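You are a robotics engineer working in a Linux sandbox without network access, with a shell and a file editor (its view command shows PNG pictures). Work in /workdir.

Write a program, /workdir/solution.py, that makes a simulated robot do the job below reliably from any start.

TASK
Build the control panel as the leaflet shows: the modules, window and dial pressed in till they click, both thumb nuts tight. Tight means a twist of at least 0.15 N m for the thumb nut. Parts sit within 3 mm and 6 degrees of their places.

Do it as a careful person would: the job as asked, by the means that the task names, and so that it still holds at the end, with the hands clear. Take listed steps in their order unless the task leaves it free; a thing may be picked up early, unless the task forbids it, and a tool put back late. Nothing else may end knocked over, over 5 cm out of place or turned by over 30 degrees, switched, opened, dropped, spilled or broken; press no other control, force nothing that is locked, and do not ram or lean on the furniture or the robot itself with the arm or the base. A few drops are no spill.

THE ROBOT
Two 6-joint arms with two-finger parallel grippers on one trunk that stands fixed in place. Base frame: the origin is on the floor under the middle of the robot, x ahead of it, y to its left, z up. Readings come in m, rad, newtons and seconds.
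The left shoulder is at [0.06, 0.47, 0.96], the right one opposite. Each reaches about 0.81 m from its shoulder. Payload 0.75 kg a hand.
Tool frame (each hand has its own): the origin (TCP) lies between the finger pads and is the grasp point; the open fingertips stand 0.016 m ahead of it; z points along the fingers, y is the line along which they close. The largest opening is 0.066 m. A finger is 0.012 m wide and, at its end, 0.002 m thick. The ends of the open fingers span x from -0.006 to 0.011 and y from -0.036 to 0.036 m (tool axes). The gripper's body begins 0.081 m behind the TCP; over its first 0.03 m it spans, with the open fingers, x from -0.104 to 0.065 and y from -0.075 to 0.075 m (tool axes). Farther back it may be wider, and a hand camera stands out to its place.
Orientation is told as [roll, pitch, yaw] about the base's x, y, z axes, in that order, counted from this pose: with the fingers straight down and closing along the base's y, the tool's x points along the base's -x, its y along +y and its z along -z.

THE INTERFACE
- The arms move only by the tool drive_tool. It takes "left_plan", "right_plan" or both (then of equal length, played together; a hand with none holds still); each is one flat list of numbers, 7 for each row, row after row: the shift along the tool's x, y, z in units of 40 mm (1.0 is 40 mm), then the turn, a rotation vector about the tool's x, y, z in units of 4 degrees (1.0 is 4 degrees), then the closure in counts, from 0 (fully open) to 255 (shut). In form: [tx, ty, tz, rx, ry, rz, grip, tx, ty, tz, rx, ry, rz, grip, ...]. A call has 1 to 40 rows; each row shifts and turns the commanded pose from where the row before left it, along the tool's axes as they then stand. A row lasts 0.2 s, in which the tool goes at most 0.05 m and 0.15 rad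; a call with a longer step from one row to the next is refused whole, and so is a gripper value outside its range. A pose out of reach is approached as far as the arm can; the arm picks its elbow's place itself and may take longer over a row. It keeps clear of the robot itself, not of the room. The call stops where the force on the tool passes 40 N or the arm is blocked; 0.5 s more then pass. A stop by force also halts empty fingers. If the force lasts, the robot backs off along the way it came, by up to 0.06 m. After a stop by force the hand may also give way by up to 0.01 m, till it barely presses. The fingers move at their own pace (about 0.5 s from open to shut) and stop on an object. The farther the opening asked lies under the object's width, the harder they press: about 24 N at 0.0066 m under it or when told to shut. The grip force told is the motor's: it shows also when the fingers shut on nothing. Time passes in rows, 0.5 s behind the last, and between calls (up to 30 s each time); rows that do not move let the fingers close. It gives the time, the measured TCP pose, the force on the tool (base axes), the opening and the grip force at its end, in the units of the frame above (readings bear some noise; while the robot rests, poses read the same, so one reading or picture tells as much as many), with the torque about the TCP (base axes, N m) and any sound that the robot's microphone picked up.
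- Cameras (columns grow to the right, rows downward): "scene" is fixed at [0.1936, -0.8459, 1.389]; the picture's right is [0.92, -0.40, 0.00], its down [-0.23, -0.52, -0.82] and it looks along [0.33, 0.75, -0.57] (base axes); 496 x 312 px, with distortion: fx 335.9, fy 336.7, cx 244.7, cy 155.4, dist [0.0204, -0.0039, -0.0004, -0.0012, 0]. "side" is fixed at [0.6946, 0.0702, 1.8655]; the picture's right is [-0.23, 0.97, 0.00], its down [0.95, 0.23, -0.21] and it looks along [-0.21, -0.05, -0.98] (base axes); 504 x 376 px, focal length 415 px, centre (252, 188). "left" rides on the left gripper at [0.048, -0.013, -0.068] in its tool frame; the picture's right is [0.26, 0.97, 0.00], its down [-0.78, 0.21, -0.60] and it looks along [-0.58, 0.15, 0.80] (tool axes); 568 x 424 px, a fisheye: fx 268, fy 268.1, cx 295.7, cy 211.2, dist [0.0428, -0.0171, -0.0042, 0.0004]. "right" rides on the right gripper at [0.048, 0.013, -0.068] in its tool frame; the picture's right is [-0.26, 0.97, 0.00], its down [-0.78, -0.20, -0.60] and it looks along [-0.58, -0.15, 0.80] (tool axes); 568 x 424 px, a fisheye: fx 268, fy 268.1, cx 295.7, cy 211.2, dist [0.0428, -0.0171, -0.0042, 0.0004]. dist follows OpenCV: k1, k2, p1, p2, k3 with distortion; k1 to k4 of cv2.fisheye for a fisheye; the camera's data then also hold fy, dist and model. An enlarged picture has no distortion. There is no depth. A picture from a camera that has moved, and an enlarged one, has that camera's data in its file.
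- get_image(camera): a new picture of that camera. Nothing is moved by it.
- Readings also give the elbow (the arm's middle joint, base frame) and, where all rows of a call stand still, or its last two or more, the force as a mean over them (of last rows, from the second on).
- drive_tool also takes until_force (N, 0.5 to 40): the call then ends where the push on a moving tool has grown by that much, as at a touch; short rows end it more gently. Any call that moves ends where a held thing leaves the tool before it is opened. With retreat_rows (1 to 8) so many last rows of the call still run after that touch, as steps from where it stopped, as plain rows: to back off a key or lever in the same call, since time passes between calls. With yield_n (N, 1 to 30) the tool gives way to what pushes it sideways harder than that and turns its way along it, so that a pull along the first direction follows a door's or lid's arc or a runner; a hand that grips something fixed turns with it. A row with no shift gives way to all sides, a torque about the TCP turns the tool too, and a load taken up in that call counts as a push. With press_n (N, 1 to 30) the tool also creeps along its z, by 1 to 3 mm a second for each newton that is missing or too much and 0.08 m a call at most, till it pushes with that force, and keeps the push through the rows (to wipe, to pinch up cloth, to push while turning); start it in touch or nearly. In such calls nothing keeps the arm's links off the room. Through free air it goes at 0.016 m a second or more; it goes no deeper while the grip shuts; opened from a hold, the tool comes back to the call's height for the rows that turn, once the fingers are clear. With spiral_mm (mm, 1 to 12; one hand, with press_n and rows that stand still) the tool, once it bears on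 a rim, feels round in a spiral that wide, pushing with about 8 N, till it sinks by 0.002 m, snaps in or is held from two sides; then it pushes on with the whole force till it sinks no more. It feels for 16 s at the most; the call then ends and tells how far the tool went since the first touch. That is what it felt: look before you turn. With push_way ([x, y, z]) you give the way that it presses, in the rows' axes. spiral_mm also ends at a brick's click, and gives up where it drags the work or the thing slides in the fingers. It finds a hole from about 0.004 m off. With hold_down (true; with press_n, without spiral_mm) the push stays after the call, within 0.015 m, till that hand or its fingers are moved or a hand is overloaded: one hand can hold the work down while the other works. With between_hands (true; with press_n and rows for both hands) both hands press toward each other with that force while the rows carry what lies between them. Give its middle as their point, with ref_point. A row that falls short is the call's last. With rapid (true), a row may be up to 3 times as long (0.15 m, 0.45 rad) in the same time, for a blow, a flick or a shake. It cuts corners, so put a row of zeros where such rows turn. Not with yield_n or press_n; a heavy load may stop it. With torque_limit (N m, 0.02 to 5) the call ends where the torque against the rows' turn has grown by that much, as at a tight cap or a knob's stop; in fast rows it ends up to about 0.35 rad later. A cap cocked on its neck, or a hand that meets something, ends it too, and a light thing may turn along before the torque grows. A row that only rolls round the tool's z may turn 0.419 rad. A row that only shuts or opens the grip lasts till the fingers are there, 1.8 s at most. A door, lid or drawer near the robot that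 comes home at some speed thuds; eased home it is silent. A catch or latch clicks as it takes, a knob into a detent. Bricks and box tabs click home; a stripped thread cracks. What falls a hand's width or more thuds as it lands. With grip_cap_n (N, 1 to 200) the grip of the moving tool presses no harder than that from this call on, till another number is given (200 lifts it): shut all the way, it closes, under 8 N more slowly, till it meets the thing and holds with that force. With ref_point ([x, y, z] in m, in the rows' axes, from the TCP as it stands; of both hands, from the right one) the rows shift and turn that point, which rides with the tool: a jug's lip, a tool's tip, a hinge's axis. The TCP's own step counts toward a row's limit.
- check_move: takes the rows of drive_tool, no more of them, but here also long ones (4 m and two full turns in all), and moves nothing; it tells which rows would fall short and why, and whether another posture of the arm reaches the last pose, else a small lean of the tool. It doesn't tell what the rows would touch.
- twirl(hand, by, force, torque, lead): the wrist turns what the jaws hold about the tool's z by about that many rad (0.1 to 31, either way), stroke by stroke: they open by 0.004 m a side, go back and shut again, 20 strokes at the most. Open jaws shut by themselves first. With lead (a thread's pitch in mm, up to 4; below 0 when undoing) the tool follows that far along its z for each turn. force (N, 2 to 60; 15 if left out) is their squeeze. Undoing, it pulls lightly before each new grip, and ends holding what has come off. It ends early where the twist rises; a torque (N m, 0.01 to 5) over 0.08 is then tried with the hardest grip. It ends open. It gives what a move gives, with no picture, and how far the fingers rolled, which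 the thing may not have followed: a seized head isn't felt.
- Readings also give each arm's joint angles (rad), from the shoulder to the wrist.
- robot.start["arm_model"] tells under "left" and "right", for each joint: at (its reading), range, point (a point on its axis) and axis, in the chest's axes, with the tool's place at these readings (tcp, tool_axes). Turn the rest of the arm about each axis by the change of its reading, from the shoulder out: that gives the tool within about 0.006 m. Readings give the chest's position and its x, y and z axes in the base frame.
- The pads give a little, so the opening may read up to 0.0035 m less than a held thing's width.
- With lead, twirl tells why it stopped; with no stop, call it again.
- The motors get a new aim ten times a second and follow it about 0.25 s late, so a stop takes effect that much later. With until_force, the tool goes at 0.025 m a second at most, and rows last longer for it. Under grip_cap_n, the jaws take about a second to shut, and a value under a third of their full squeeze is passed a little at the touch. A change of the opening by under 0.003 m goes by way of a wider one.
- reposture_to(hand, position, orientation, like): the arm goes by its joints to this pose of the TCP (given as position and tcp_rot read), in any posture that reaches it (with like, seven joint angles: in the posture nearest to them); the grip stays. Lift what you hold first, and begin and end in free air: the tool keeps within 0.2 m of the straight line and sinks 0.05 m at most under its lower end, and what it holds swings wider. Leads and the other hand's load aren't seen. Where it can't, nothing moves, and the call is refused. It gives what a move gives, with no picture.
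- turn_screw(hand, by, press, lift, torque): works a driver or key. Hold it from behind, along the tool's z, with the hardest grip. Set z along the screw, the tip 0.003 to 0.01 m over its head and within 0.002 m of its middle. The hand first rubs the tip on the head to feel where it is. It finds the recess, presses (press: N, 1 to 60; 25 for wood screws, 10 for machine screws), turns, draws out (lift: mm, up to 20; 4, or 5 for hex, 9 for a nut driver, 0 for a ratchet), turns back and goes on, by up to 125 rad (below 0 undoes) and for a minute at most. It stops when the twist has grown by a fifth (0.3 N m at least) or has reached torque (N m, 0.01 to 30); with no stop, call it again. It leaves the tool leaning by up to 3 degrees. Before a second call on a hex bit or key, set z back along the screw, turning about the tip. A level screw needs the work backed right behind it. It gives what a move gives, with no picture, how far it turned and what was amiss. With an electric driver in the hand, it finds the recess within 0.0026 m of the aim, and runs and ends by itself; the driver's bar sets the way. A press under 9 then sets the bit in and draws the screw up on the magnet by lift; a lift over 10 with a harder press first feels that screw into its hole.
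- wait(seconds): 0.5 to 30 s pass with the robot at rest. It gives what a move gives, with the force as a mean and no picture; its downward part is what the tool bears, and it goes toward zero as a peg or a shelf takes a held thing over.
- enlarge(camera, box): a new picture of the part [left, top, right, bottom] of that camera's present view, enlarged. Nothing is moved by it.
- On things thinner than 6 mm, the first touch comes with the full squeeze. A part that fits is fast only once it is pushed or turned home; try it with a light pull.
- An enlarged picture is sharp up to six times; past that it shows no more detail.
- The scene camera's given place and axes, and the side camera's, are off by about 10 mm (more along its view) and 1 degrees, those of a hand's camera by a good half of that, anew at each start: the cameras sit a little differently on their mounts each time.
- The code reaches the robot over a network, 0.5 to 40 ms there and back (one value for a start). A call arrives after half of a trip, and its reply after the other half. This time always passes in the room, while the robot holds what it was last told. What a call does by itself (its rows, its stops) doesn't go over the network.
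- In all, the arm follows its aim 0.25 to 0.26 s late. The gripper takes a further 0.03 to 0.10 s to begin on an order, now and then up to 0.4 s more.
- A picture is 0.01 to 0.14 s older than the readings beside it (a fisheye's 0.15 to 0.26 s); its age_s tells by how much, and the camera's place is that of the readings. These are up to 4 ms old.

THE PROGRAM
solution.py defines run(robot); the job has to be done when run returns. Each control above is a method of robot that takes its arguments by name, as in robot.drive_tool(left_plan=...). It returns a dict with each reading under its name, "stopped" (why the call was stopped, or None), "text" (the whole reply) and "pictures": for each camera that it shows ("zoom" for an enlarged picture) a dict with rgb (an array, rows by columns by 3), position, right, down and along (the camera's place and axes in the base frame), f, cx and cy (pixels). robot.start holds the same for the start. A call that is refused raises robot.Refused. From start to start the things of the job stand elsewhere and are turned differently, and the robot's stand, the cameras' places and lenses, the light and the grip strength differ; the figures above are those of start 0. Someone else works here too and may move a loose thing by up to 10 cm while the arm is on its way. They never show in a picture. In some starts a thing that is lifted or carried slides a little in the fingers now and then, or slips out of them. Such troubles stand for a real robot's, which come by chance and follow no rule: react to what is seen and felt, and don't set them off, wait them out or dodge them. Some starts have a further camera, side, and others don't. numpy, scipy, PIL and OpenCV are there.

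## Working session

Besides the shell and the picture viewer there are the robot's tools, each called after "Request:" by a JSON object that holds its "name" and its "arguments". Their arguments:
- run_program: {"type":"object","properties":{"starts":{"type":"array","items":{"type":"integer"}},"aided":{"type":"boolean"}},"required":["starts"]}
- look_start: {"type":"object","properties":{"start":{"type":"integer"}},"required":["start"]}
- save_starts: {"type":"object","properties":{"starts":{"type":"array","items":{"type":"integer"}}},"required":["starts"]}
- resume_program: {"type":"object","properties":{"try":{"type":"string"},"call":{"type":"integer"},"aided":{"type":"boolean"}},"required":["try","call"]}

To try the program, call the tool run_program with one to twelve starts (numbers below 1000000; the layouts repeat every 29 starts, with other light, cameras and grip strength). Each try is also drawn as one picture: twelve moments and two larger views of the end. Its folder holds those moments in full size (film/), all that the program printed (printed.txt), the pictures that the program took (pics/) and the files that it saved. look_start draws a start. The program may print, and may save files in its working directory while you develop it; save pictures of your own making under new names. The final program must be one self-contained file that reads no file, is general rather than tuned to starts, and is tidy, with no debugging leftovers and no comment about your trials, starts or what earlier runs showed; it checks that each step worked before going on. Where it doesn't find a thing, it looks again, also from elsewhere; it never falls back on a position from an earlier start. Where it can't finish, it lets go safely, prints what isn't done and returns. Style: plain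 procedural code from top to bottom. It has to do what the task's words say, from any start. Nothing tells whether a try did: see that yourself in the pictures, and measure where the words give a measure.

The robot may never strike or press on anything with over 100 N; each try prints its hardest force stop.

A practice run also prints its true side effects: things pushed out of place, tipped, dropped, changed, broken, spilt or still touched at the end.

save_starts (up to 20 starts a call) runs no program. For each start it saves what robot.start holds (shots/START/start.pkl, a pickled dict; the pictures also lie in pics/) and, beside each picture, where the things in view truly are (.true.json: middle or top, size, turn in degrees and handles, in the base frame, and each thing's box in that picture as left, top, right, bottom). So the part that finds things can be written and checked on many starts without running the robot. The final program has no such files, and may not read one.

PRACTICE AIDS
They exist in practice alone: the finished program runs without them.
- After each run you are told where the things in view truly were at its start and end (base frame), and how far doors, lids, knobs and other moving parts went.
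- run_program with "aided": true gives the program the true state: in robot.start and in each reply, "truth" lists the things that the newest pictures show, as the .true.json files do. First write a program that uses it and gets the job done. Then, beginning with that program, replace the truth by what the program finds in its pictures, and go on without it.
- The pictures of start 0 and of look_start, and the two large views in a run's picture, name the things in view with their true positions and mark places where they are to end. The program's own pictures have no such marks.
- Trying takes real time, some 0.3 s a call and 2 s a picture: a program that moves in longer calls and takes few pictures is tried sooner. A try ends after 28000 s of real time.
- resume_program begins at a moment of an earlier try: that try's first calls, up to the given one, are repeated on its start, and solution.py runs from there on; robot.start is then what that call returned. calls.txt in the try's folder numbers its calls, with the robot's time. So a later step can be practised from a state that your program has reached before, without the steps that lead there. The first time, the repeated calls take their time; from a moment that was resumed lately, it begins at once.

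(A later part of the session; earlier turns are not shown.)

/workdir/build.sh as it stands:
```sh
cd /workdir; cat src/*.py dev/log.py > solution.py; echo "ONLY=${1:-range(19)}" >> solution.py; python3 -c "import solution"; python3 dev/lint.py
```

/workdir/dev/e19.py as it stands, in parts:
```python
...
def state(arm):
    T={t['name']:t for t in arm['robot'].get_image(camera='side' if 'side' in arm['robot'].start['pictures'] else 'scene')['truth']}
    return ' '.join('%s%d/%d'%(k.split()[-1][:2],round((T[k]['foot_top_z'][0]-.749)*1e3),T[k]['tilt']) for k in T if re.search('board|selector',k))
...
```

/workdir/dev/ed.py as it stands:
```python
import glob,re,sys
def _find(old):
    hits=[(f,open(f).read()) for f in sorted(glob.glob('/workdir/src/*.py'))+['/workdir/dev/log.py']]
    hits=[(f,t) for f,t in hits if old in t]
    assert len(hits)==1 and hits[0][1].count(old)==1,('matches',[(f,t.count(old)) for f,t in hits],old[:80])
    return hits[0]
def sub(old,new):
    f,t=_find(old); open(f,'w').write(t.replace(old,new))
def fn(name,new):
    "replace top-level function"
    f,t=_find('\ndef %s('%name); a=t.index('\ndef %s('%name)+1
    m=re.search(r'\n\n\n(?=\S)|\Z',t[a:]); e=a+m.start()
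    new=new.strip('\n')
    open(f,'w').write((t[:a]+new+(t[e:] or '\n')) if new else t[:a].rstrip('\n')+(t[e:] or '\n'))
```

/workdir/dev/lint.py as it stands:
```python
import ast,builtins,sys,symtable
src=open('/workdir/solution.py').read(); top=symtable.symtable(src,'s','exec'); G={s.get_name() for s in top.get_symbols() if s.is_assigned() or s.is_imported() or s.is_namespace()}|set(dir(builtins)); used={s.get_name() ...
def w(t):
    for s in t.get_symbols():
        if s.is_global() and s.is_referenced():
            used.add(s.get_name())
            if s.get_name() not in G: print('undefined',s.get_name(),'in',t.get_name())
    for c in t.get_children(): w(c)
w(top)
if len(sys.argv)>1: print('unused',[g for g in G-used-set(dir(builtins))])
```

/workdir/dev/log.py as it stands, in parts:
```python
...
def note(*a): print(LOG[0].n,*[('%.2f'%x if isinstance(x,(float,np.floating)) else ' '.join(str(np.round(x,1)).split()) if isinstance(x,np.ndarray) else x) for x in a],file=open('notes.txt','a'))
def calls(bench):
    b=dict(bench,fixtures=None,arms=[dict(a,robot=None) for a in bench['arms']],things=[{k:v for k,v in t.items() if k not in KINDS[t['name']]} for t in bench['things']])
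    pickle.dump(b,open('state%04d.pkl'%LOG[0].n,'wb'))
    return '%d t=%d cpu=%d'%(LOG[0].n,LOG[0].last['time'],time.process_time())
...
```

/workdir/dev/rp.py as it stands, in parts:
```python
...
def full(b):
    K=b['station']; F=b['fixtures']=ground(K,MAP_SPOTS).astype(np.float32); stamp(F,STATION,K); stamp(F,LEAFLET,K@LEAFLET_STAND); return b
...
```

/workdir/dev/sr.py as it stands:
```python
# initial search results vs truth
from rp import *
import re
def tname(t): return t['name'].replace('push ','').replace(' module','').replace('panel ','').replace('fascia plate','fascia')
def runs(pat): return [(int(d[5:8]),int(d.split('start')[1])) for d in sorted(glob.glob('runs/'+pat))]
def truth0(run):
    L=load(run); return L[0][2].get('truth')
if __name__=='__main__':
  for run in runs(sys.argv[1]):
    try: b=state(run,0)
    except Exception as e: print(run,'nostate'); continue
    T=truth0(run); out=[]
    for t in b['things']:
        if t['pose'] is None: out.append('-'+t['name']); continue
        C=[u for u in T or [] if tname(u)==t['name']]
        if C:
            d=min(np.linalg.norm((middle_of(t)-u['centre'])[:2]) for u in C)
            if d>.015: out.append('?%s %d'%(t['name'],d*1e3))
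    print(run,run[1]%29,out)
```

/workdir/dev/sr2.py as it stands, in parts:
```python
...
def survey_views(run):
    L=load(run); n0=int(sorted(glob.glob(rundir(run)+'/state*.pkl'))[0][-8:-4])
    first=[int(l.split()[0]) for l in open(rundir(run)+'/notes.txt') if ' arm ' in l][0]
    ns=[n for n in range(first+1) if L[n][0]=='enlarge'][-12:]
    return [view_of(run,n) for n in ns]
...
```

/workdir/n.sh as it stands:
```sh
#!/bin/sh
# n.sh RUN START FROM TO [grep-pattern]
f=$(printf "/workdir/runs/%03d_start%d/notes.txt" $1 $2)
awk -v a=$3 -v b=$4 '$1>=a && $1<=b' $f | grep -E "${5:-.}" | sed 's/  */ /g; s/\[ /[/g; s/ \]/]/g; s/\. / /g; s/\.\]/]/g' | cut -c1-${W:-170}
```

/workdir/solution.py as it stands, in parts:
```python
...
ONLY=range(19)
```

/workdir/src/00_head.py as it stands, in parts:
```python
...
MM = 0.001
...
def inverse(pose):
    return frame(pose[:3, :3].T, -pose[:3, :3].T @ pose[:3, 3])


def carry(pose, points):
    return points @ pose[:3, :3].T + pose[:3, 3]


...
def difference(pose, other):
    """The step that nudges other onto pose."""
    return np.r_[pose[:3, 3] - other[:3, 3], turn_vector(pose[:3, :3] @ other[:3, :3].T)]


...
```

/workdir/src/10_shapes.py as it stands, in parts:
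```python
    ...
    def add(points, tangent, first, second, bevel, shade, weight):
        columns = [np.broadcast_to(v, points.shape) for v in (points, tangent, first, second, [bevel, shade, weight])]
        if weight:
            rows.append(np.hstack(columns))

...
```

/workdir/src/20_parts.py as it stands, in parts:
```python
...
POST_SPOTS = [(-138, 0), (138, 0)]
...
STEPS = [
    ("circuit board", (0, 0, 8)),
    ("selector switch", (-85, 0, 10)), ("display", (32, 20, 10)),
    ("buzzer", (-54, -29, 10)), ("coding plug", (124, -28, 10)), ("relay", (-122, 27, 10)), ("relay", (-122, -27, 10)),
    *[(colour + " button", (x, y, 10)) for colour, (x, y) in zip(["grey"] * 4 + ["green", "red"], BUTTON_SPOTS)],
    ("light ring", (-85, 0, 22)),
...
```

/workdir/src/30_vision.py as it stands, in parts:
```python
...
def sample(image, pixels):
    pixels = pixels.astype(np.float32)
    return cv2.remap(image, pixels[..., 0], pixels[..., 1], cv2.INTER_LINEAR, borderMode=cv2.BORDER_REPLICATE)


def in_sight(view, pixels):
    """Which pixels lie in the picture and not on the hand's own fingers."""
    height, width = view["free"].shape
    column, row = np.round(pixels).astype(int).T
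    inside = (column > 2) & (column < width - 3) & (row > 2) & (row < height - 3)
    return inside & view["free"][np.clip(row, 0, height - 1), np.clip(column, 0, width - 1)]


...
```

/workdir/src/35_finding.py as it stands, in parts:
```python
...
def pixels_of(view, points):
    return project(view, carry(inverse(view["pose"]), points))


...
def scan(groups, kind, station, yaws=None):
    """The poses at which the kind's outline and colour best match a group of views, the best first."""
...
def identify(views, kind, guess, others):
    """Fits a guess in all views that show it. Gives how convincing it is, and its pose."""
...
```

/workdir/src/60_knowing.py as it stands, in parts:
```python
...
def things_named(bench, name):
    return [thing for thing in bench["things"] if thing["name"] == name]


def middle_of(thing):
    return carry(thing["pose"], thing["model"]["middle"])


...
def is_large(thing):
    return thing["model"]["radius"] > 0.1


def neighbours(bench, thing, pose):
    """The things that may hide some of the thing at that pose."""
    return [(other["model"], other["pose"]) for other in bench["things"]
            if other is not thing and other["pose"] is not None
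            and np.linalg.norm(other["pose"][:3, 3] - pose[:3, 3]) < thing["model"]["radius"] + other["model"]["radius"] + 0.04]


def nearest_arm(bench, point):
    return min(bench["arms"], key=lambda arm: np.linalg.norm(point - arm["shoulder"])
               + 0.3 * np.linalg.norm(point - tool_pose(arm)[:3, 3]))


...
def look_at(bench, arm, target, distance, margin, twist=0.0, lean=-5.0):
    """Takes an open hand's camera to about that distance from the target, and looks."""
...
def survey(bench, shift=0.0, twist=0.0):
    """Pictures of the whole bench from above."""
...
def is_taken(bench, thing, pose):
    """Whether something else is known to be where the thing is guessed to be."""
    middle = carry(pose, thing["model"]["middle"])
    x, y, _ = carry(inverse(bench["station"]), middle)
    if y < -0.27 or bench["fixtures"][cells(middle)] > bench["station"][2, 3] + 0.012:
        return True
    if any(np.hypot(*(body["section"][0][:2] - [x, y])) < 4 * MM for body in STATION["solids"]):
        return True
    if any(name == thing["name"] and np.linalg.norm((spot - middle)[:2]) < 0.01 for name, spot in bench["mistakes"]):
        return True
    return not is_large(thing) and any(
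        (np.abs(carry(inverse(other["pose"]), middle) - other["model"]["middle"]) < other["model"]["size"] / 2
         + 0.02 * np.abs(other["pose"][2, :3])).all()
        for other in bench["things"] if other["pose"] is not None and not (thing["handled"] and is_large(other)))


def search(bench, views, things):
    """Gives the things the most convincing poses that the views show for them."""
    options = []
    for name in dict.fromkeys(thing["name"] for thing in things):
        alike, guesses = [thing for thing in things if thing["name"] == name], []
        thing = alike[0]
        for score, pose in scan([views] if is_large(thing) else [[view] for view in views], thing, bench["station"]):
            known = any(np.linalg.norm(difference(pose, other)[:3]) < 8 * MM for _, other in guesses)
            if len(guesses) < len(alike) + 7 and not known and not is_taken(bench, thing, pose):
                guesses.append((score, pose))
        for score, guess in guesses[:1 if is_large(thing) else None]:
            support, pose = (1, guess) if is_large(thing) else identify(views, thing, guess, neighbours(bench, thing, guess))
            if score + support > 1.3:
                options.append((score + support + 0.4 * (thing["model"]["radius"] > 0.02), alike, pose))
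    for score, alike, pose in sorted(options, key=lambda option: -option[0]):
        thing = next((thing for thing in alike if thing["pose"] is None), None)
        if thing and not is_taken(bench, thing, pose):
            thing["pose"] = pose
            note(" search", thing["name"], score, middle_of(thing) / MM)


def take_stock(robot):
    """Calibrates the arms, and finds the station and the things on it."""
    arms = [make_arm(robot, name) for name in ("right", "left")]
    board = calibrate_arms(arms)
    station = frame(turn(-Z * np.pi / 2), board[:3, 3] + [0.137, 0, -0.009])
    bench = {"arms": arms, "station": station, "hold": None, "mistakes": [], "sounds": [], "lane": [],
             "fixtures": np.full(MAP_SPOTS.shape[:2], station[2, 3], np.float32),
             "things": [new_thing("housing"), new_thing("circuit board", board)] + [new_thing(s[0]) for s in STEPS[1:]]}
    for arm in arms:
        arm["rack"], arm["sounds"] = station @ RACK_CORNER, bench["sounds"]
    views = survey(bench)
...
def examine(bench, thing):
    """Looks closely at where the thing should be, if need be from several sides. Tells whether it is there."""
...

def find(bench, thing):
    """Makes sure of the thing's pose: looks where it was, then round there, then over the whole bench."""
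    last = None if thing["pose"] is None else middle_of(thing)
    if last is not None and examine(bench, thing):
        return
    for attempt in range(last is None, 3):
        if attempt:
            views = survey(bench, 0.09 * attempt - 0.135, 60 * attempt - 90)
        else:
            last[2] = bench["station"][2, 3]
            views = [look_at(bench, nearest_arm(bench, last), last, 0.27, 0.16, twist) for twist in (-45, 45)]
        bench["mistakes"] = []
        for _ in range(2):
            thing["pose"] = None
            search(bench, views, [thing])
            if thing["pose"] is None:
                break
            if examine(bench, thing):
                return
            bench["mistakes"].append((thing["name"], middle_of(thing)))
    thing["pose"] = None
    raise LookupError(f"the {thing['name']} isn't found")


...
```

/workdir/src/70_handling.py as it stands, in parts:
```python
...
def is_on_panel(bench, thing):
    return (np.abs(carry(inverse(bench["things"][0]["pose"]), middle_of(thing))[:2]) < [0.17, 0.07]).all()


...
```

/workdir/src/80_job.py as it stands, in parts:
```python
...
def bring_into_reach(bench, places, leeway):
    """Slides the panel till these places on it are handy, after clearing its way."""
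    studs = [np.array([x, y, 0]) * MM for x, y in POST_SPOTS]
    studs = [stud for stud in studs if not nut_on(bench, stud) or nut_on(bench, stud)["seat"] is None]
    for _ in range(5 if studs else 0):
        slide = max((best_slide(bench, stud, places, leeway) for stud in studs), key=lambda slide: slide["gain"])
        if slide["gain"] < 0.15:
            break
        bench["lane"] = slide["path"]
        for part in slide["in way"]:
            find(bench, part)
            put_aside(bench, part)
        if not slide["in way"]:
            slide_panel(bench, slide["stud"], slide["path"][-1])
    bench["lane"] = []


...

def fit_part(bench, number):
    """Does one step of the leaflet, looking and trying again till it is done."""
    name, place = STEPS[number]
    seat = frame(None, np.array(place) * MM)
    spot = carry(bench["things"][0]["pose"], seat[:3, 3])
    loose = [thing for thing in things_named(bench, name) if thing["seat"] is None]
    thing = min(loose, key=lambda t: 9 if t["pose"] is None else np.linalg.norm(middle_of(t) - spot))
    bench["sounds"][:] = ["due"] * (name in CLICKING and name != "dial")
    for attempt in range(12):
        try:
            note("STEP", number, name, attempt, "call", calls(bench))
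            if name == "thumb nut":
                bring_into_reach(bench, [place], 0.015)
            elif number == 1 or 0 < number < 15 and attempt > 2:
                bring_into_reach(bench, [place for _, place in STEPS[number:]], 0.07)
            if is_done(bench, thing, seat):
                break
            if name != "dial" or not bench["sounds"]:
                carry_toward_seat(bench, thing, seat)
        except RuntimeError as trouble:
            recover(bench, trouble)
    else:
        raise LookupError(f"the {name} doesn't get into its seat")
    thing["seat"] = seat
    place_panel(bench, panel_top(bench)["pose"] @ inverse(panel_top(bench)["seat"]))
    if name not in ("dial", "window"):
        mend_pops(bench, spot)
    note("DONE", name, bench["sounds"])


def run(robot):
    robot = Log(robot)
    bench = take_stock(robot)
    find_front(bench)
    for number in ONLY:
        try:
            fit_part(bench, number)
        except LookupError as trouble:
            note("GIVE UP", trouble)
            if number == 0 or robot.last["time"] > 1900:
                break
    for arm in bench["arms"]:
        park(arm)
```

View /workdir/tmp/a.png

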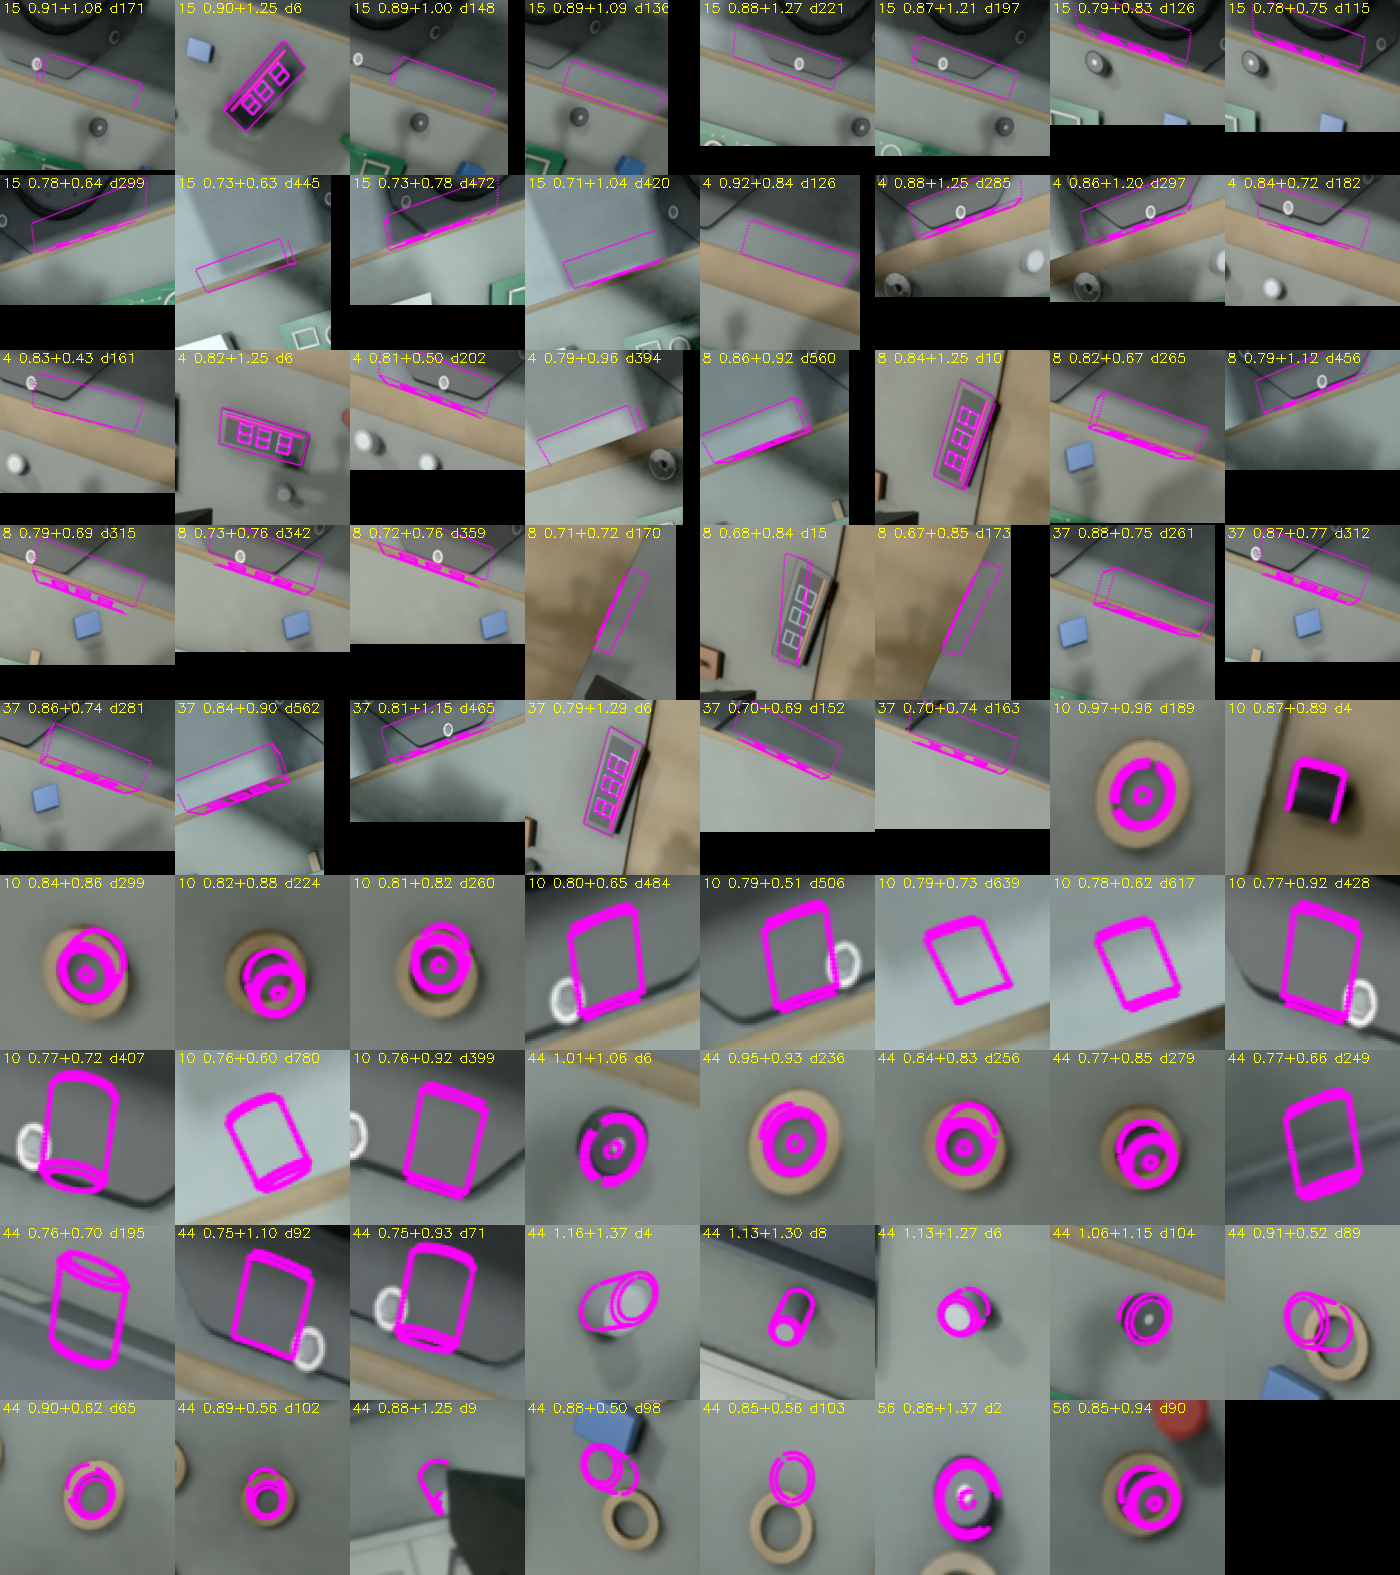

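```bash
cd /workdir; cat > tmp/pl.py <<'E'
import sys; sys.path.insert(0,'dev')
from sr import *
P=[];names=set()
for run in runs('0[23][0189]_*'):
    if run[0]<28: continue
    b=state(run,0)
    for u in truth0(run):
        names.add(u['name']); p=carry(inverse(b['station']),np.array(u['centre']))*1e3
        h=min(np.hypot(p[0]-x,p[1]-y) for x in (-310,-260,-210) for y in (-27.7,27.7)); P.append((*p[:2],h,run[1]%29,u['name']))
print(names)
for k in range(3):
    S=sorted(P,key=lambda p:p[k]); print([(int(p[k]),p[3],p[4][:8]) for p in S[:7]]); print([(int(p[k]),p[3],p[4][:8]) for p in S[-5:]])
import re
sc={}
for f in glob.glob('runs/0[23][0189]_*/notes.txt'):
    if int(f[5:8])<28: continue
    for l in open(f):
        if 'STEP' in l: break
        m=re.match(r'\d+ +search (.*?) (\d\.\d+)',l)
        if m: sc.setdefault(m.group(1),[]).append(float(m.group(2)))
for k,v in sc.items(): print(k,np.round(np.percentile(v,[0,5,15,50,100]),2).tolist())
E
python3 tmp/pl.py
cat > tmp/edge.py <<'E'
import sys; sys.path.insert(0,'dev')
from sr2 import *
rows=[]
for run in ((28,15),(29,4),(29,8),(29,10),(31,44),(29,26)):
    b=state(run,0); V=survey_views(run); x,y=np.meshgrid(np.arange(-.68,.68,.001),np.arange(-.2,-.3,-.001)); P=carry(b['station'],np.dstack([x,y,0*x-.009])); im=np.zeros((*x.shape,3)); best=np.full(x.shape,9.)
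    for v in V:
        px=pixels_of(v,P); d=np.linalg.norm(P-v['target'],axis=2); ok=in_sight(v,px.reshape(-1,2)).reshape(x.shape)&(d<best); im[ok]=sample(v['smooth'],px)[ok]; best[ok]=d[ok]
    im[[28,50],::6]=(255,0,255); rows.append(im)
cv2.imwrite('tmp/a.png',np.vstack(rows)[...,::-1].clip(0,255))
E
python3 tmp/edge.py
```

```text
{'panel housing', 'circuit board', 'light ring', 'fascia', 'buzzer', 'coding plug', 'selector switch', 'red push button', 'green push button', 'grey push button', 'relay', 'display module'}
[(-508, 15, 'coding p'), (-508, 15, 'coding p'), (-507, 15, 'coding p'), (-506, 24, 'red push'), (-504, 24, 'red push'), (-503, 24, 'red push'), (-500, 1, 'selector')]
[(389, 26, 'fascia'), (389, 18, 'fascia'), (389, 26, 'fascia'), (404, 20, 'fascia'), (409, 12, 'fascia')]
[(-231, 17, 'green pu'), (-227, 16, 'relay'), (-225, 26, 'grey pus'), (-225, 26, 'grey pus'), (-224, 26, 'grey pus'), (-224, 19, 'red push'), (-224, 14, 'relay')]
[(121, 1, 'grey pus'), (124, 5, 'grey pus'), (139, 24, 'grey pus'), (141, 24, 'grey pus'), (143, 24, 'grey pus')]
[(12, 6, 'grey pus'), (13, 26, 'grey pus'), (13, 6, 'grey pus'), (13, 26, 'grey pus'), (14, 26, 'grey pus'), (16, 3, 'relay'), (20, 22, 'relay')]
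[(600, 26, 'fascia'), (600, 18, 'fascia'), (601, 26, 'fascia'), (617, 20, 'fascia'), (622, 12, 'fascia')]
housing [2.33, 2.36, 2.38, 2.4, 2.43]
fascia [2.13, 2.3, 2.33, 2.42, 2.64]
dial [2.64, 2.83, 3.04, 3.14, 3.27]
light ring [2.89, 2.95, 3.06, 3.11, 3.16]
relay [2.17, 2.65, 2.67, 2.73, 2.82]
red button [1.97, 2.42, 2.63, 2.68, 2.82]
selector switch [1.98, 2.21, 2.67, 2.74, 2.86]
thumb nut [1.79, 2.44, 2.58, 2.68, 2.82]
coding plug [2.62, 2.64, 2.68, 2.73, 2.83]
green button [1.95, 2.19, 2.42, 2.61, 2.7]
display [2.27, 2.36, 2.43, 2.63, 2.71]
grey button [2.22, 2.34, 2.4, 2.5, 2.73]
buzzer [1.67, 1.92, 2.25, 2.41, 2.53]
window [1.85, 2.0, 2.47, 2.78, 2.96][ WARN:0@3.594] global loadsave.cpp:1063 imwrite_ Unsupported depth image for selected encoder is fallbacked to CV_8U.
```

View /workdir/tmp/a.png

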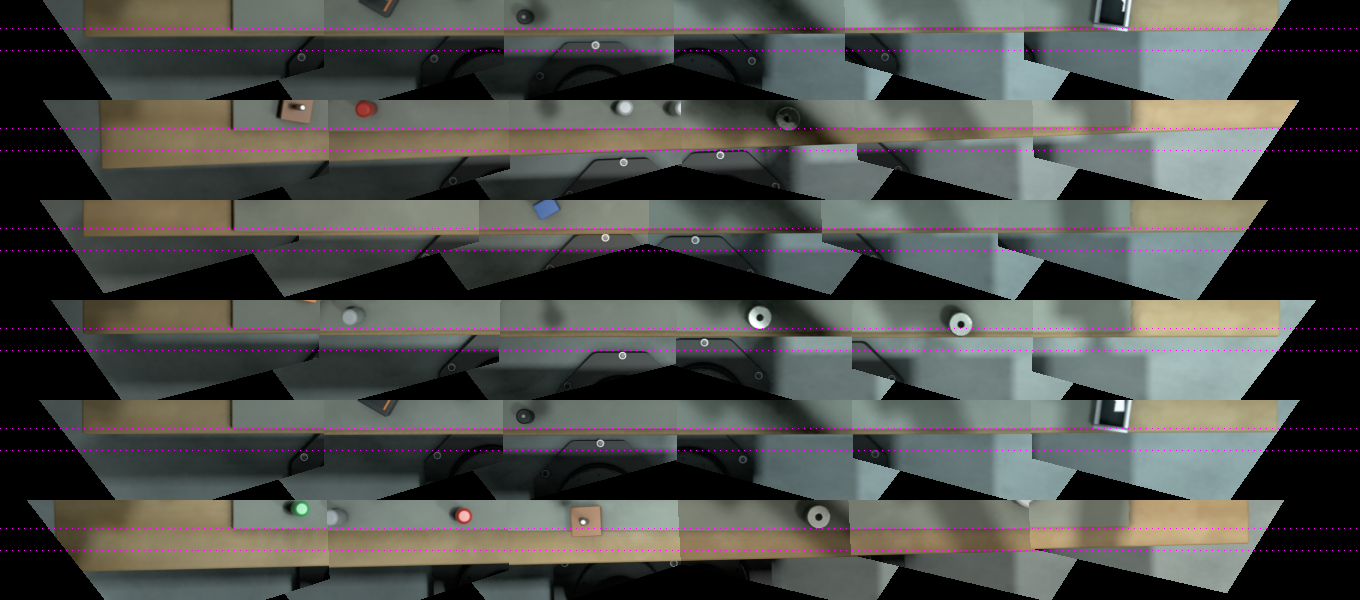

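```bash
cd /workdir/dev; python3 - <<'E'
from ed import *
sub('''    if y < -0.27 or bench''','''    if y < -0.238 or abs(x) > 0.57 or bench''')
sub('''- [x, y])) < 4 * MM for body''','''- [x, y])) < 11 * MM for body''')
fn('search','''def search(bench, views, things):
    """Gives the things the most convincing poses that the views show for them.

    Where two kinds claim one place, the one that has less to fall back on gets it.
    """
    options = []
    for thing in things:
        thing["pose"] = None
    for name in dict.fromkeys(thing["name"] for thing in things):
        alike, guesses, found = [thing for thing in things if thing["name"] == name], [], []
        thing = max(alike, key=lambda thing: thing["handled"])
        for score, pose in scan([views] if is_large(thing) else [[view] for view in views], thing, bench["station"]):
            known = any(np.linalg.norm(difference(pose, other)[:3]) < 8 * MM for _, other in guesses)
            if len(guesses) < len(alike) + 7 and not known and not is_taken(bench, thing, pose):
                guesses.append((score, pose))
        for score, guess in guesses[:1 if is_large(thing) else None]:
            support, pose = (1, guess) if is_large(thing) else identify(views, thing, guess, neighbours(bench, thing, guess))
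            if score + support > 1.3:
                found.append((score + support, pose))
        found.sort(key=lambda option: -option[0])
        middles = np.array([carry(pose, thing["model"]["middle"]) for _, pose in found])
        scores = [score for k, (score, _) in enumerate(found) if (np.linalg.norm(middles[:k] - middles[k], axis=1) > 0.014).all()]
        spare = (scores[len(alike):] + [1.3])[0]
        options += [(score + 0.5 * max(score - spare, 0) + 0.6 * (thing["model"]["radius"] > 0.02), score, alike, pose)
                    for score, pose in found]
    for _, score, alike, pose in sorted(options, key=lambda option: -option[0]):
        thing = next((thing for thing in alike if thing["pose"] is None and not is_taken(bench, thing, pose)), None)
        if thing:
            thing["pose"] = pose
            note(" search", thing["name"], score, middle_of(thing) / MM)
''')
E
cd ..; sh build.sh; cat > dev/sr3.py <<'E'
from sr2 import *
R=[r for r in runs('0[23][0189]_*') if r[0]>=28][int(sys.argv[1])::2]
for run in R:
    b=full(state(run,0)); V=survey_views(run); T=truth0(run); N={}; G['note']=lambda *a:N.setdefault(a[1],[]).append(a[2])
    search(b,V,[t for t in b['things'] if not is_large(t)]); out=[]
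    for t in b['things']:
        if t['pose'] is None: out.append('-'+t['name']); continue
        C=[u for u in T or [] if tname(u)==t['name']]
        if C:
            d=min(np.linalg.norm((middle_of(t)-u['centre'])[:2]) for u in C)
            if d>.019: out.append('?%s %d'%(t['name'],d*1e3))
    print(run,run[1]%29,out,[(k,round(float(min(v)),2)) for k,v in N.items() if min(v)<2.1],flush=True); an._L.clear()
E
(OMP_NUM_THREADS=1 python3 dev/sr3.py 0 > tmp/sr0.txt 2>&1 &) ; grep -n "window" runs/029_start1/notes.txt | head -20 | cut -c1-150;  grep -n "window" runs/029_start14/notes.txt | head -30 | cut -c1-150
```

```text
17:64  search window 2.69 [ 673.3 -410.5 753. ]
745:971 STEP 18 window 0 call 971 t=1281 cpu=146
746:973  examine window right 0.73 [2.4 1.4 1.1] tilt 3.06 foot 1.00
756:987 STEP 18 window 1 call 987 t=1308 cpu=150
757:989  examine window right 0.87 [-0.6 0. -4.3] tilt 1.86 foot -2.31
778:1008 PECK window r 3.50 lean 35 [-0.9 3.8 2.8] [-1.1 3.5 -0.9] [-0.2 0.1 -0.2]
783:1016 PECK window r 3 lean 35 [-2.5 -0.4 -0.1] [-3.8 -0.1 -0.9] [-0.2 -0.2 -0.2]
786:1022 PECK window r 2.50 lean 35 [0.9 3.5 0.5] [ 0.3 3.6 -0.7] [-0.3 0.3 -0.3]
789:1028 PECK window r 2 lean 35 [-0.3 2.9 0.7] [-1.1 3. -1.1] [-0.2 0. -0. ]
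795:1038 PECK window r 1.50 lean 35 [-1.7 0.8 -0.6] [-1.4 0.8 -0.8] [-0.2 0.1 -0.1]
798:1044 PECK window r 1 lean 35 [-1.1 2.4 -0.6] [-2. 2.4 -0.8] [-0.2 -0.2 -0.1]
806:1056 PECK window r 0.50 lean 65 [-1.8 1.6 -1.4] [-2.3 1.7 -2.6] [-0.1 -0.1 -0.5]
808:1060 STEP 18 window 2 call 1060 t=1376 cpu=153
809:1062  examine window right 0.69 [-1.1 -0.8 3.2] tilt 111.39 foot 19.62
810:1064  examine window right 0.97 [ 1.5 9.1 -6.4] tilt 3.75 foot 21.49
818:1071 STEP 18 window 3 call 1071 t=1406 cpu=164
819:1073  examine window left 0.93 [ 7.5 1.2 -1.8] tilt 10.71 foot 18.68
827:1080 STEP 18 window 4 call 1080 t=1435 cpu=175
828:1082  examine window right 0.89 [ -2.6 13.8 -12.2] tilt 76.13 foot -0.12
829:1084  examine window right 0.82 [ -6.8 16.2 -11.6] tilt 80.09 foot 1.17
925:1168 STEP 18 window 0 call 1168 t=1576 cpu=127
926:1193  search window 2.85 [ 627.5 -385.9 760.2]
927:1195  examine window right 0.83 [ 0.6 -0.8 -0.4] tilt 4.33 foot 0.21
939:1211 STEP 18 window 1 call 1211 t=1631 cpu=132
940:1213  examine window right 0.81 [-0.3 -1.1 -1.8] tilt 5.96 foot -1.34
949:1226 STEP 18 window 2 call 1226 t=1658 cpu=133
950:1228  examine window right 0.86 [ 0.3 -0.3 -0.5] tilt 0.84 foot 0.24
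959:1241 STEP 18 window 3 call 1241 t=1676 cpu=134
960:1243  examine window right 0.86 [ 0.5 -0.3 -2.1] tilt 0.86 foot -0.05
970:1255 PECK window r 3.50 lean 42 [-2.6 2.1 3.3] [-2.7 2.3 -0.4] [-0. -0.2 -0.2]
976:1265 PECK window r 3 lean 42 [-0.2 -2.9 -0.4] [ 0. -2.7 -0.8] [-0. -0.3 0. ]
979:1271 PECK window r 2.50 lean 42 [ 3.1 -1. -0.6] [ 2.8 -0.7 -0.8] [ 0.1 -0.1 0.4]
982:1277 PECK window r 2 lean 42 [-1.8 -0.4 -0.2] [-2. 0.1 -0.6] [-0.1 -0.5 0. ]
987:1285 PECK window r 1.50 lean 42 [-1.6 1.9 -0.3] [-1.7 2. -0.7] [ 0.1 -0.4 -0.1]
993:1294 PECK window r 1 lean 42 [-0.4 1.2 -0.4] [-0.5 1.8 -0.6] [-0.1 -0.6 -0. ]
999:1305 PECK window r 0.50 lean 38 [0.2 0.6 2.7] [ 0.6 1.2 -0.3] [ 0.1 -0.2 0. ]
1003:1312 PECK window r 0 lean 38 [0.2 0.2 0.1] [ 0.9 0.7 -2.5] [-0. -0.1 -0.1]
1005:1316 STEP 18 window 4 call 1316 t=1744 cpu=136
1006:1318  examine window right 0.70 [ 1.2 0.2 -5.2] tilt 13.20 foot 20.29
1007:1320  examine window right 0.74 [ 11.6 -4.1 -14.2] tilt 67.21 foot 3.74
1008:1322  examine window right 0.88 [ 25.1 -3.6 -14. ] tilt 93.47 foot 5.38
1009:1324  examine window right 0.93 [ 17.9 7.6 -17.2] tilt 97.64 foot 3.76
1010:1354  search window 1.82 [586.7 188.1 752.9]
1011:1357  examine window left 0.54 [-13.6 -5. 27.3] tilt 78.46 foot -4.00
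1012:1359  examine window left 0.33 [-0.2 -3.1 3.3] tilt 5.28 foot -4.00
1013:1361  examine window left 0.84 [ 1.2 -8.8 13.2] tilt 67.45 foot -2.09
1014:1363  examine window left 0.94 [ 1.5 -18.4 16.3] tilt 105.25 foot -4.00
1015:1363  search window 1.81 [710.2 598.8 747.2]
1016:1365  examine window left 0.40 [ 4.7 -9. 35.5] tilt 92.13 foot -8.31
1017:1367  examine window left 0.68 [-3. 5.2 25.5] tilt 66.15 foot -11.67
```

```bash
cd /workdir; W=120 ./n.sh 31 44 337 440 | grep -v "approach\|down" | head -70; cat tmp/sr0.txt
```

```text
337 DONE light ring ['pop', 'snap']
337 STEP 14 fascia 0 call 337 t=502 cpu=73
340 examine fascia right 0.96 [-2.1 0.6 9.3] tilt 0.47 foot 8.82
340 plan right 1.58 lean 10.03 width 19.30 stretch 505.01
342 panel 0.88 [-0.1 2.7 0.9 0.1 -0 0.1]
344 hover 0.95 [0.1 -0.3 0.1 -0.8 -0.2 0.2]
347 gap 18.70 19.30
349 hold 0.89 [0 0.3 -0.1 -0.2 0.1 0.1]
349 seat cost 0.68 detour 4.29
351 hold 0.94 [-0.3 0.3 -0.4 -0.2 0.2 0.2]
355 slid [1 0.1] [-3 1.4 -0.7] 0
356 slid [1 0.1] [-0.9 2.1 -0.8] 0
357 slid [1 0.1] [0.7 1.8 -1.5] 0
369 TRUE fascia [0.1 1] foot 20.00 yaw 1.00 tilt 3 housing [0.497, -0.076] -85.00
369 STEP 14 fascia 1 call 369 t=550 cpu=75
371 examine fascia right 0.88 [-0.2 -1 6.7] tilt 2.78 foot 21.61
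371 seated? [1.9 1.4 8 0.7 -2.8 1.2]
371 plan right 2.18 lean 12.32 width 19.30 stretch 576.42
373 hover 0.95 [1.3 0.1 -0.3 -0.2 0.7 -0.3]
378 gap 18.30 19.30
380 hold 0.85 [-1.8 -0.2 -1.7 -0.3 -0.2 0.4]
380 seat cost 0.67 detour 4.33
382 hold 0.93 [2.2 0.2 3.6 -0.2 4.9 -0.2]
389 STEP 14 fascia 2 call 389 t=582 cpu=77
391 examine fascia right 0.98 [0.4 0.9 5] tilt 5.19 foot 0.32
391 plan right 1.93 lean 11.18 width 19.30 stretch 446.63
392 astray [19.6 9.6 6.6 -0.2 0.2 -0.3]
393 in step True [0.1 -16.2 -1.1 -0.2 -4.1 0.6]
395 panel 0.84 [0.9 -0.9 -0.7 0.1 0 0.4]
397 hover 0.32 [-3.4 3.9 -11.2 0.6 -0.5 -0.3]
397 TROUBLE the fascia isn't where it was
398 STEP 14 fascia 3 call 398 t=597 cpu=79
400 examine fascia right 0.22 [-5.9 8 2.1] tilt 11.21 foot -23.82
402 examine fascia right 0.17 [-3.7 3.3 -9.8] tilt 6.08 foot -18.11
404 examine fascia right 0.33 [-8.1 -19.4 -14] tilt 14.03 foot -33.29
406 examine fascia right 0.23 [-6.7 4.5 -8.8] tilt 5.42 foot -15.02
410 search fascia 2.35 [534.4 -380.4 755.7]
412 examine fascia right 0.98 [-1.2 0.3 5.4] tilt 5.09 foot 0.69
412 plan right 4.03 lean 11.14 width 19.30 stretch 402.39
413 astray [19.2 10.5 12.8 0.2 -0.2 -0.1]
414 in step True [-0.5 -12.2 -1.4 0.3 -2 0.2]
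416 panel 0.84 [0.4 0.4 0.6 0.1 -0 0]
418 hover 0.93 [-0.3 -0.3 -0.1 0.5 -0.1 -0]
420 gap 18.50 19.30
422 hold 0.91 [0.2 0.2 -0.7 -0.4 -0.8 0.1]
422 seat cost 0.60 detour 4.12
424 hold 0.85 [0 -0.2 0.1 -0.2 0 0.1]
429 slid [1 0.1] [-3.6 -0.6 -3.5] 0
430 slid [1 0.1] [-0.1 -0.6 -3.7] 0
431 slid [1 0.1] [0.5 -2 -10] 0
437 TRUE fascia [-1 0.1] foot 20.00 yaw 0.00 tilt 0 housing [0.497, -0.077] -85.00
437 STEP 14 fascia 4 call 437 t=667 cpu=92
439 examine fascia right 0.91 [-1.5 0.2 0.9] tilt 0.85 foot 19.91
439 seated? [1.1 -0.8 -0.1 0.8 0.2 0.2]
439 DONE fascia []
439 STEP 17 dial 0 call 439 t=671 cpu=93
```

```bash
cd /workdir; W=120 ./n.sh 31 31 68 160 | grep -v "approach" | head -60; cat tmp/sr0.txt
```

```text
68 label 0.65
68 STEP 0 circuit board 0 call 68 t=134 cpu=54
70 examine circuit board right 0.90 [0.3 -0.2 0.1] tilt 0.08 foot 8.96
70 plan right 4.98 lean 9.94 width 19.70 stretch 576.07
72 hover 0.88 [0.2 -0.2 -0.3 0 -0.1 -0]
76 gap 18.50 19.70
78 hold 0.85 [-2.5 1.4 1.9 1.7 -4.8 6.2]
78 seat cost 1000.00 detour 4.47
80 hold 0.84 [0.1 0 0 0.2 0.3 0.1]
82 set down [0.7 0.2 -0.8 0.1 -0.1 -0]
85 STEP 0 circuit board 1 call 85 t=157 cpu=56
87 examine circuit board right 0.92 [0.5 -1 -0.7] tilt 3.55 foot 0.22
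87 plan right 2.60 lean 10.90 width 19.70 stretch 435.98
88 astray [30.2 27.4 8.8 -0 0.3 0.1]
89 in step True [0.5 -16.9 8.6 -2 -10.9 1.1]
91 panel 0.74 [-0.2 0.6 1 -0.2 -0.3 0.2]
91 panel 0.74 [-0.2 0.6 0.9 -0.2 -0.3 0.2]
93 hover 0.89 [0.2 -0.3 0.1 0 0.1 0.1]
95 gap 18.50 19.70
97 hold 0.85 [-0.5 -0.7 -1.6 0.2 0.1 1.2]
97 seat cost 1.96 detour 4.22
99 hold 0.84 [0.5 -0.5 0.7 -0.1 0.7 0.6]
105 slid [1 -0] [-1.5 1.9 12] 0
106 slid [1 -0] [4.4 6.9 11.4] 0
107 slid [1 -0] [5.7 8.3 14] 0
108 down 0 [5.5 8.3 14]
109 down 1 [4.8 8.8 14.8]
110 down 2 [6.1 9.8 15.2]
111 down 3 [6.7 9.6 15.4]
112 TRUE circuit board [-1 -1] foot 42.00 yaw -5.00 tilt 3 housing [0.567, -0.029] -90.00
112 TROUBLE the circuit board doesn't go into its seat
116 set down [0.1 0.4 -0.2 -0 -0.2 -0]
119 STEP 0 circuit board 2 call 119 t=208 cpu=59
121 examine circuit board right 0.89 [2.9 -3.5 0] tilt 0.02 foot 9.32
121 plan right 2.09 lean 19.98 width 19.70 stretch 509.23
122 astray [20.2 20.7 9.5 0.4 -0.2 0.6]
123 in step True [-0.2 -9.1 -14.1 -1 4.1 3.1]
125 panel 0.76 [10.2 5.1 0 -0.3 -0.2 -0.4]
127 hover 0.82 [0.3 0.2 -0.3 0 -0.1 -0.1]
129 gap 18.20 19.70
131 hold 0.79 [0.4 -0.2 0.5 0.1 -0.8 -0.3]
131 seat cost 1000.00 detour 4.78
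133 hold 0.77 [0.1 0.1 0.1 -0.1 0.2 0.1]
135 set down [-0.2 -0.3 -0.6 -0 -0 -0.1]
138 STEP 0 circuit board 3 call 138 t=231 cpu=61
140 examine circuit board right 0.91 [-0.8 0.2 0.7] tilt 0.14 foot 8.90
140 plan right 2.75 lean 20.13 width 19.70 stretch 502.84
141 astray [26.6 24.5 9.6 0.1 -0.2 0.3]
142 in step True [0.5 -15.1 -4.4 -0.9 -4.5 0.3]
144 panel 0.76 [-0.3 -0.1 0 -0.3 -0.2 -0.1]
146 hover 0.83 [0.3 0.2 -0 -0.2 -0.1 -0.2]
150 gap 18.20 19.70
152 hold 0.82 [-0.7 -0.5 0.3 0.2 0.6 1.3]
152 seat cost 1.29 detour 4.92
153 astray [0.9 6.8 7.9 0.6 -0.5 0.4]
154 in step True [0.3 -16.6 6.3 -1.5 -9.1 1.8]
156 hold 0.75 [1.3 -1.2 -0.5 1.4 -1.2 4.3]
```

```bash
cd /workdir/dev; python3 - <<'E'
from ed import *
sub('''def fit_part(bench, number):
    """Does one step of the leaflet, looking and trying again till it is done."""
    name, place = STEPS[number]
''','''def fit_part(bench, steps):
    """Does the first of these steps of the leaflet, looking and trying again till it is done."""
    name, place = steps[0]
    later = [place for name, place in steps if name != "thumb nut"]
''')
sub('''            note("STEP", number, name, attempt, "call", calls(bench))
            if name == "thumb nut":
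                bring_into_reach(bench, [place], 0.015)
            elif number == 1 or 0 < number < 15 and attempt > 2:
                bring_into_reach(bench, [place for _, place in STEPS[number:]], 0.07)
''','''            note("STEP", 19 - len(steps), name, attempt, "call", calls(bench))
            if name == "thumb nut":
                bring_into_reach(bench, [place, *later], [0.008] + [1 if steps[1][0] == name else 0.05] * len(later))
            elif name == "selector switch" or attempt > 2 and name != "circuit board":
                bring_into_reach(bench, later, 0.06)
''')
sub('''    for number in ONLY:
        try:
            fit_part(bench, number)''','''    # The nut on the robot's left comes first, since there is more room to slide the panel to the right.
    nuts = iter(sorted(POST_SPOTS, key=lambda spot: -spot[0] * bench["things"][0]["pose"][1, 0]))
    steps = [(name, (*next(nuts), place[2]) if name == "thumb nut" else place) for name, place in STEPS]
    for number in ONLY:
        try:
            fit_part(bench, steps[number:])''')
sub('''robot.last["time"] > 1900''','''robot.last["time"] > 1500''')
sub('''    for _ in range(5 if studs else 0):''','''    unfitted = [thing for thing in bench["things"] if thing["seat"] is None and thing["name"] != "thumb nut"]
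    if not studs or any(thing["pose"] is not None and is_on_panel(bench, thing) and is_large(thing) for thing in unfitted):
        return
    for _ in range(5):''')
fn('find','''def find(bench, thing):
    """Makes sure of the thing's pose: looks where it was, then round there, then over the whole bench."""
    last = None if thing["pose"] is None else middle_of(thing)
    if last is not None and examine(bench, thing):
        return
    for attempt in range(last is None, 4):
        if attempt:
            views = survey(bench, (-0.045, 0.045, 0)[attempt - 1], (-30, 30, 90)[attempt - 1])
        else:
            last[2] = bench["station"][2, 3]
            views = [look_at(bench, nearest_arm(bench, last), last, 0.27, 0.16, twist) for twist in (-45, 45)]
        bench["mistakes"] = []
        rivals = [other for other in bench["things"] if other["seat"] is None and not is_large(other)]
        for k in range(2):
            search(bench, views, rivals if attempt > 1 and not k and not is_large(thing) else [thing])
            if thing["pose"] is None:
                break
            if examine(bench, thing):
                return
            bench["mistakes"].append((thing["name"], middle_of(thing)))
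    thing["pose"] = None
    raise LookupError(f"the {thing['name']} isn't found")
''')
E
cd ..; sh build.sh; sleep 240; cat tmp/sr0.txt
```

```text
(28, 1) 1 [] []
(28, 14) 14 ['-window'] []
(28, 16) 16 [] []
(28, 2) 2 ['-window'] [('display', 1.85)]
(28, 4) 4 ['-window'] [('display', 2.07)]
(28, 8) 8 [] [('display', 2.09)]
(29, 1) 1 ['?display 809'] [('window', 2.08)]
```

```bash
cd /workdir; cat > tmp/x.py <<'E'
import sys; sys.path.insert(0,'dev')
from sr2 import *
for run in ((28,2),(29,1)):
    b=full(state(run,0)); V=survey_views(run)
    for name in ('display','window'):
        t=things_named(b,name)[0]; print(run,name,'was',middle_of(t)*1e3)
    for t in b['things']:
        if not is_large(t): t['pose']=None
    for name in ('display','window'):
        t=things_named(b,name)[0]; k=0; seen=[]; t0=time.time()
        for sc,p in scan([[v] for v in V],t,b['station']):
            m=carry(p,t['model']['middle'])
            if any(np.linalg.norm(m-o)<.008 for o in seen): continue
            seen.append(m); tk=is_taken(b,t,p); s=carry(inverse(b['station']),m)*1e3
            if tk and s[1]<-238: continue
            sup,q=identify(V,t,p,neighbours(b,t,p)); print('  ',name,'%.2f %.2f'%(sc,sup),m*1e3,s[:2],tk,'up %.1f'%p[2,2]); k+=1
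            if k>4: break
        print(time.time()-t0)
E
python3 tmp/x.py; cat tmp/sr0.txt | tail -n +8
```

```text
(28, 2) display was [377.3 205.8 757.1]
(28, 2) window was [ 301.2 -206.5  746.1]
   display 0.89 0.94 [376.7 208.4 758.8] [-247.2 -183.2] False up 1.0
   display 0.78 1.01 [546.  100.2 764.8] [-140.5  -13. ] True up 0.0
   display 0.75 1.25 [588.6  11.4 764.8] [-52.1  30.5] True up 0.0
   display 0.74 0.92 [ 590.6 -152.6  758.8] [111.9  33.9] True up 1.0
   display 0.74 0.88 [554.  -43.8 758.8] [ 3.4 -3.7] True up 1.0
4.0252604484558105
   window 0.85 0.71 [582.6  -0.6 755.1] [-40.1  24.6] True up 1.0
   window 0.81 0.99 [ 590.6 -154.6  755.1] [113.9  33.9] True up 1.0
   window 0.80 0.83 [378.7 210.4 755.1] [-249.2 -181.2] False up 1.0
   window 0.74 0.83 [ 554.6 -134.6  755.1] [94.2 -2.2] True up 1.0
   window 0.74 0.77 [ 630.6 -352.6  755.1] [311.5  75.6] True up 1.0
1.4676618576049805
(29, 1) display was [579.5 401.7 755.5]
(29, 1) window was [ 673.3 -410.5  753. ]
   display 0.96 1.29 [578.8 402.4 755.6] [-431.5   27.9] False up 1.0
   display 0.90 1.02 [ 670.3 -410.5  755.6] [382.8 105.2] False up 1.0
   display 0.84 1.50 [ 664.3 -410.5  761.6] [382.7  99.2] False up 0.0
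   display 0.79 0.85 [575.5 148.7 761.6] [-177.9   20.1] True up 0.0
   display 0.77 0.78 [569.7 -22.  761.6] [-7.4 11.4] True up 0.0
3.8555290699005127
   window 0.97 1.11 [578.8 402.4 751.9] [-431.5   27.9] False up 1.0
   window 0.91 1.35 [ 674.3 -410.5  751.9] [382.9 109.2] False up 1.0
   window 0.76 0.79 [579.7  20.  751.9] [-49.2  22.2] True up 1.0
   window 0.76 0.84 [ 666.3 -434.5  751.9] [406.7 100.8] False up 1.0
   window 0.74 0.96 [ 581.7 -130.   751.9] [100.8  21.5] True up 1.0
1.4073586463928223
(29, 14) 14 ['-window'] []
```

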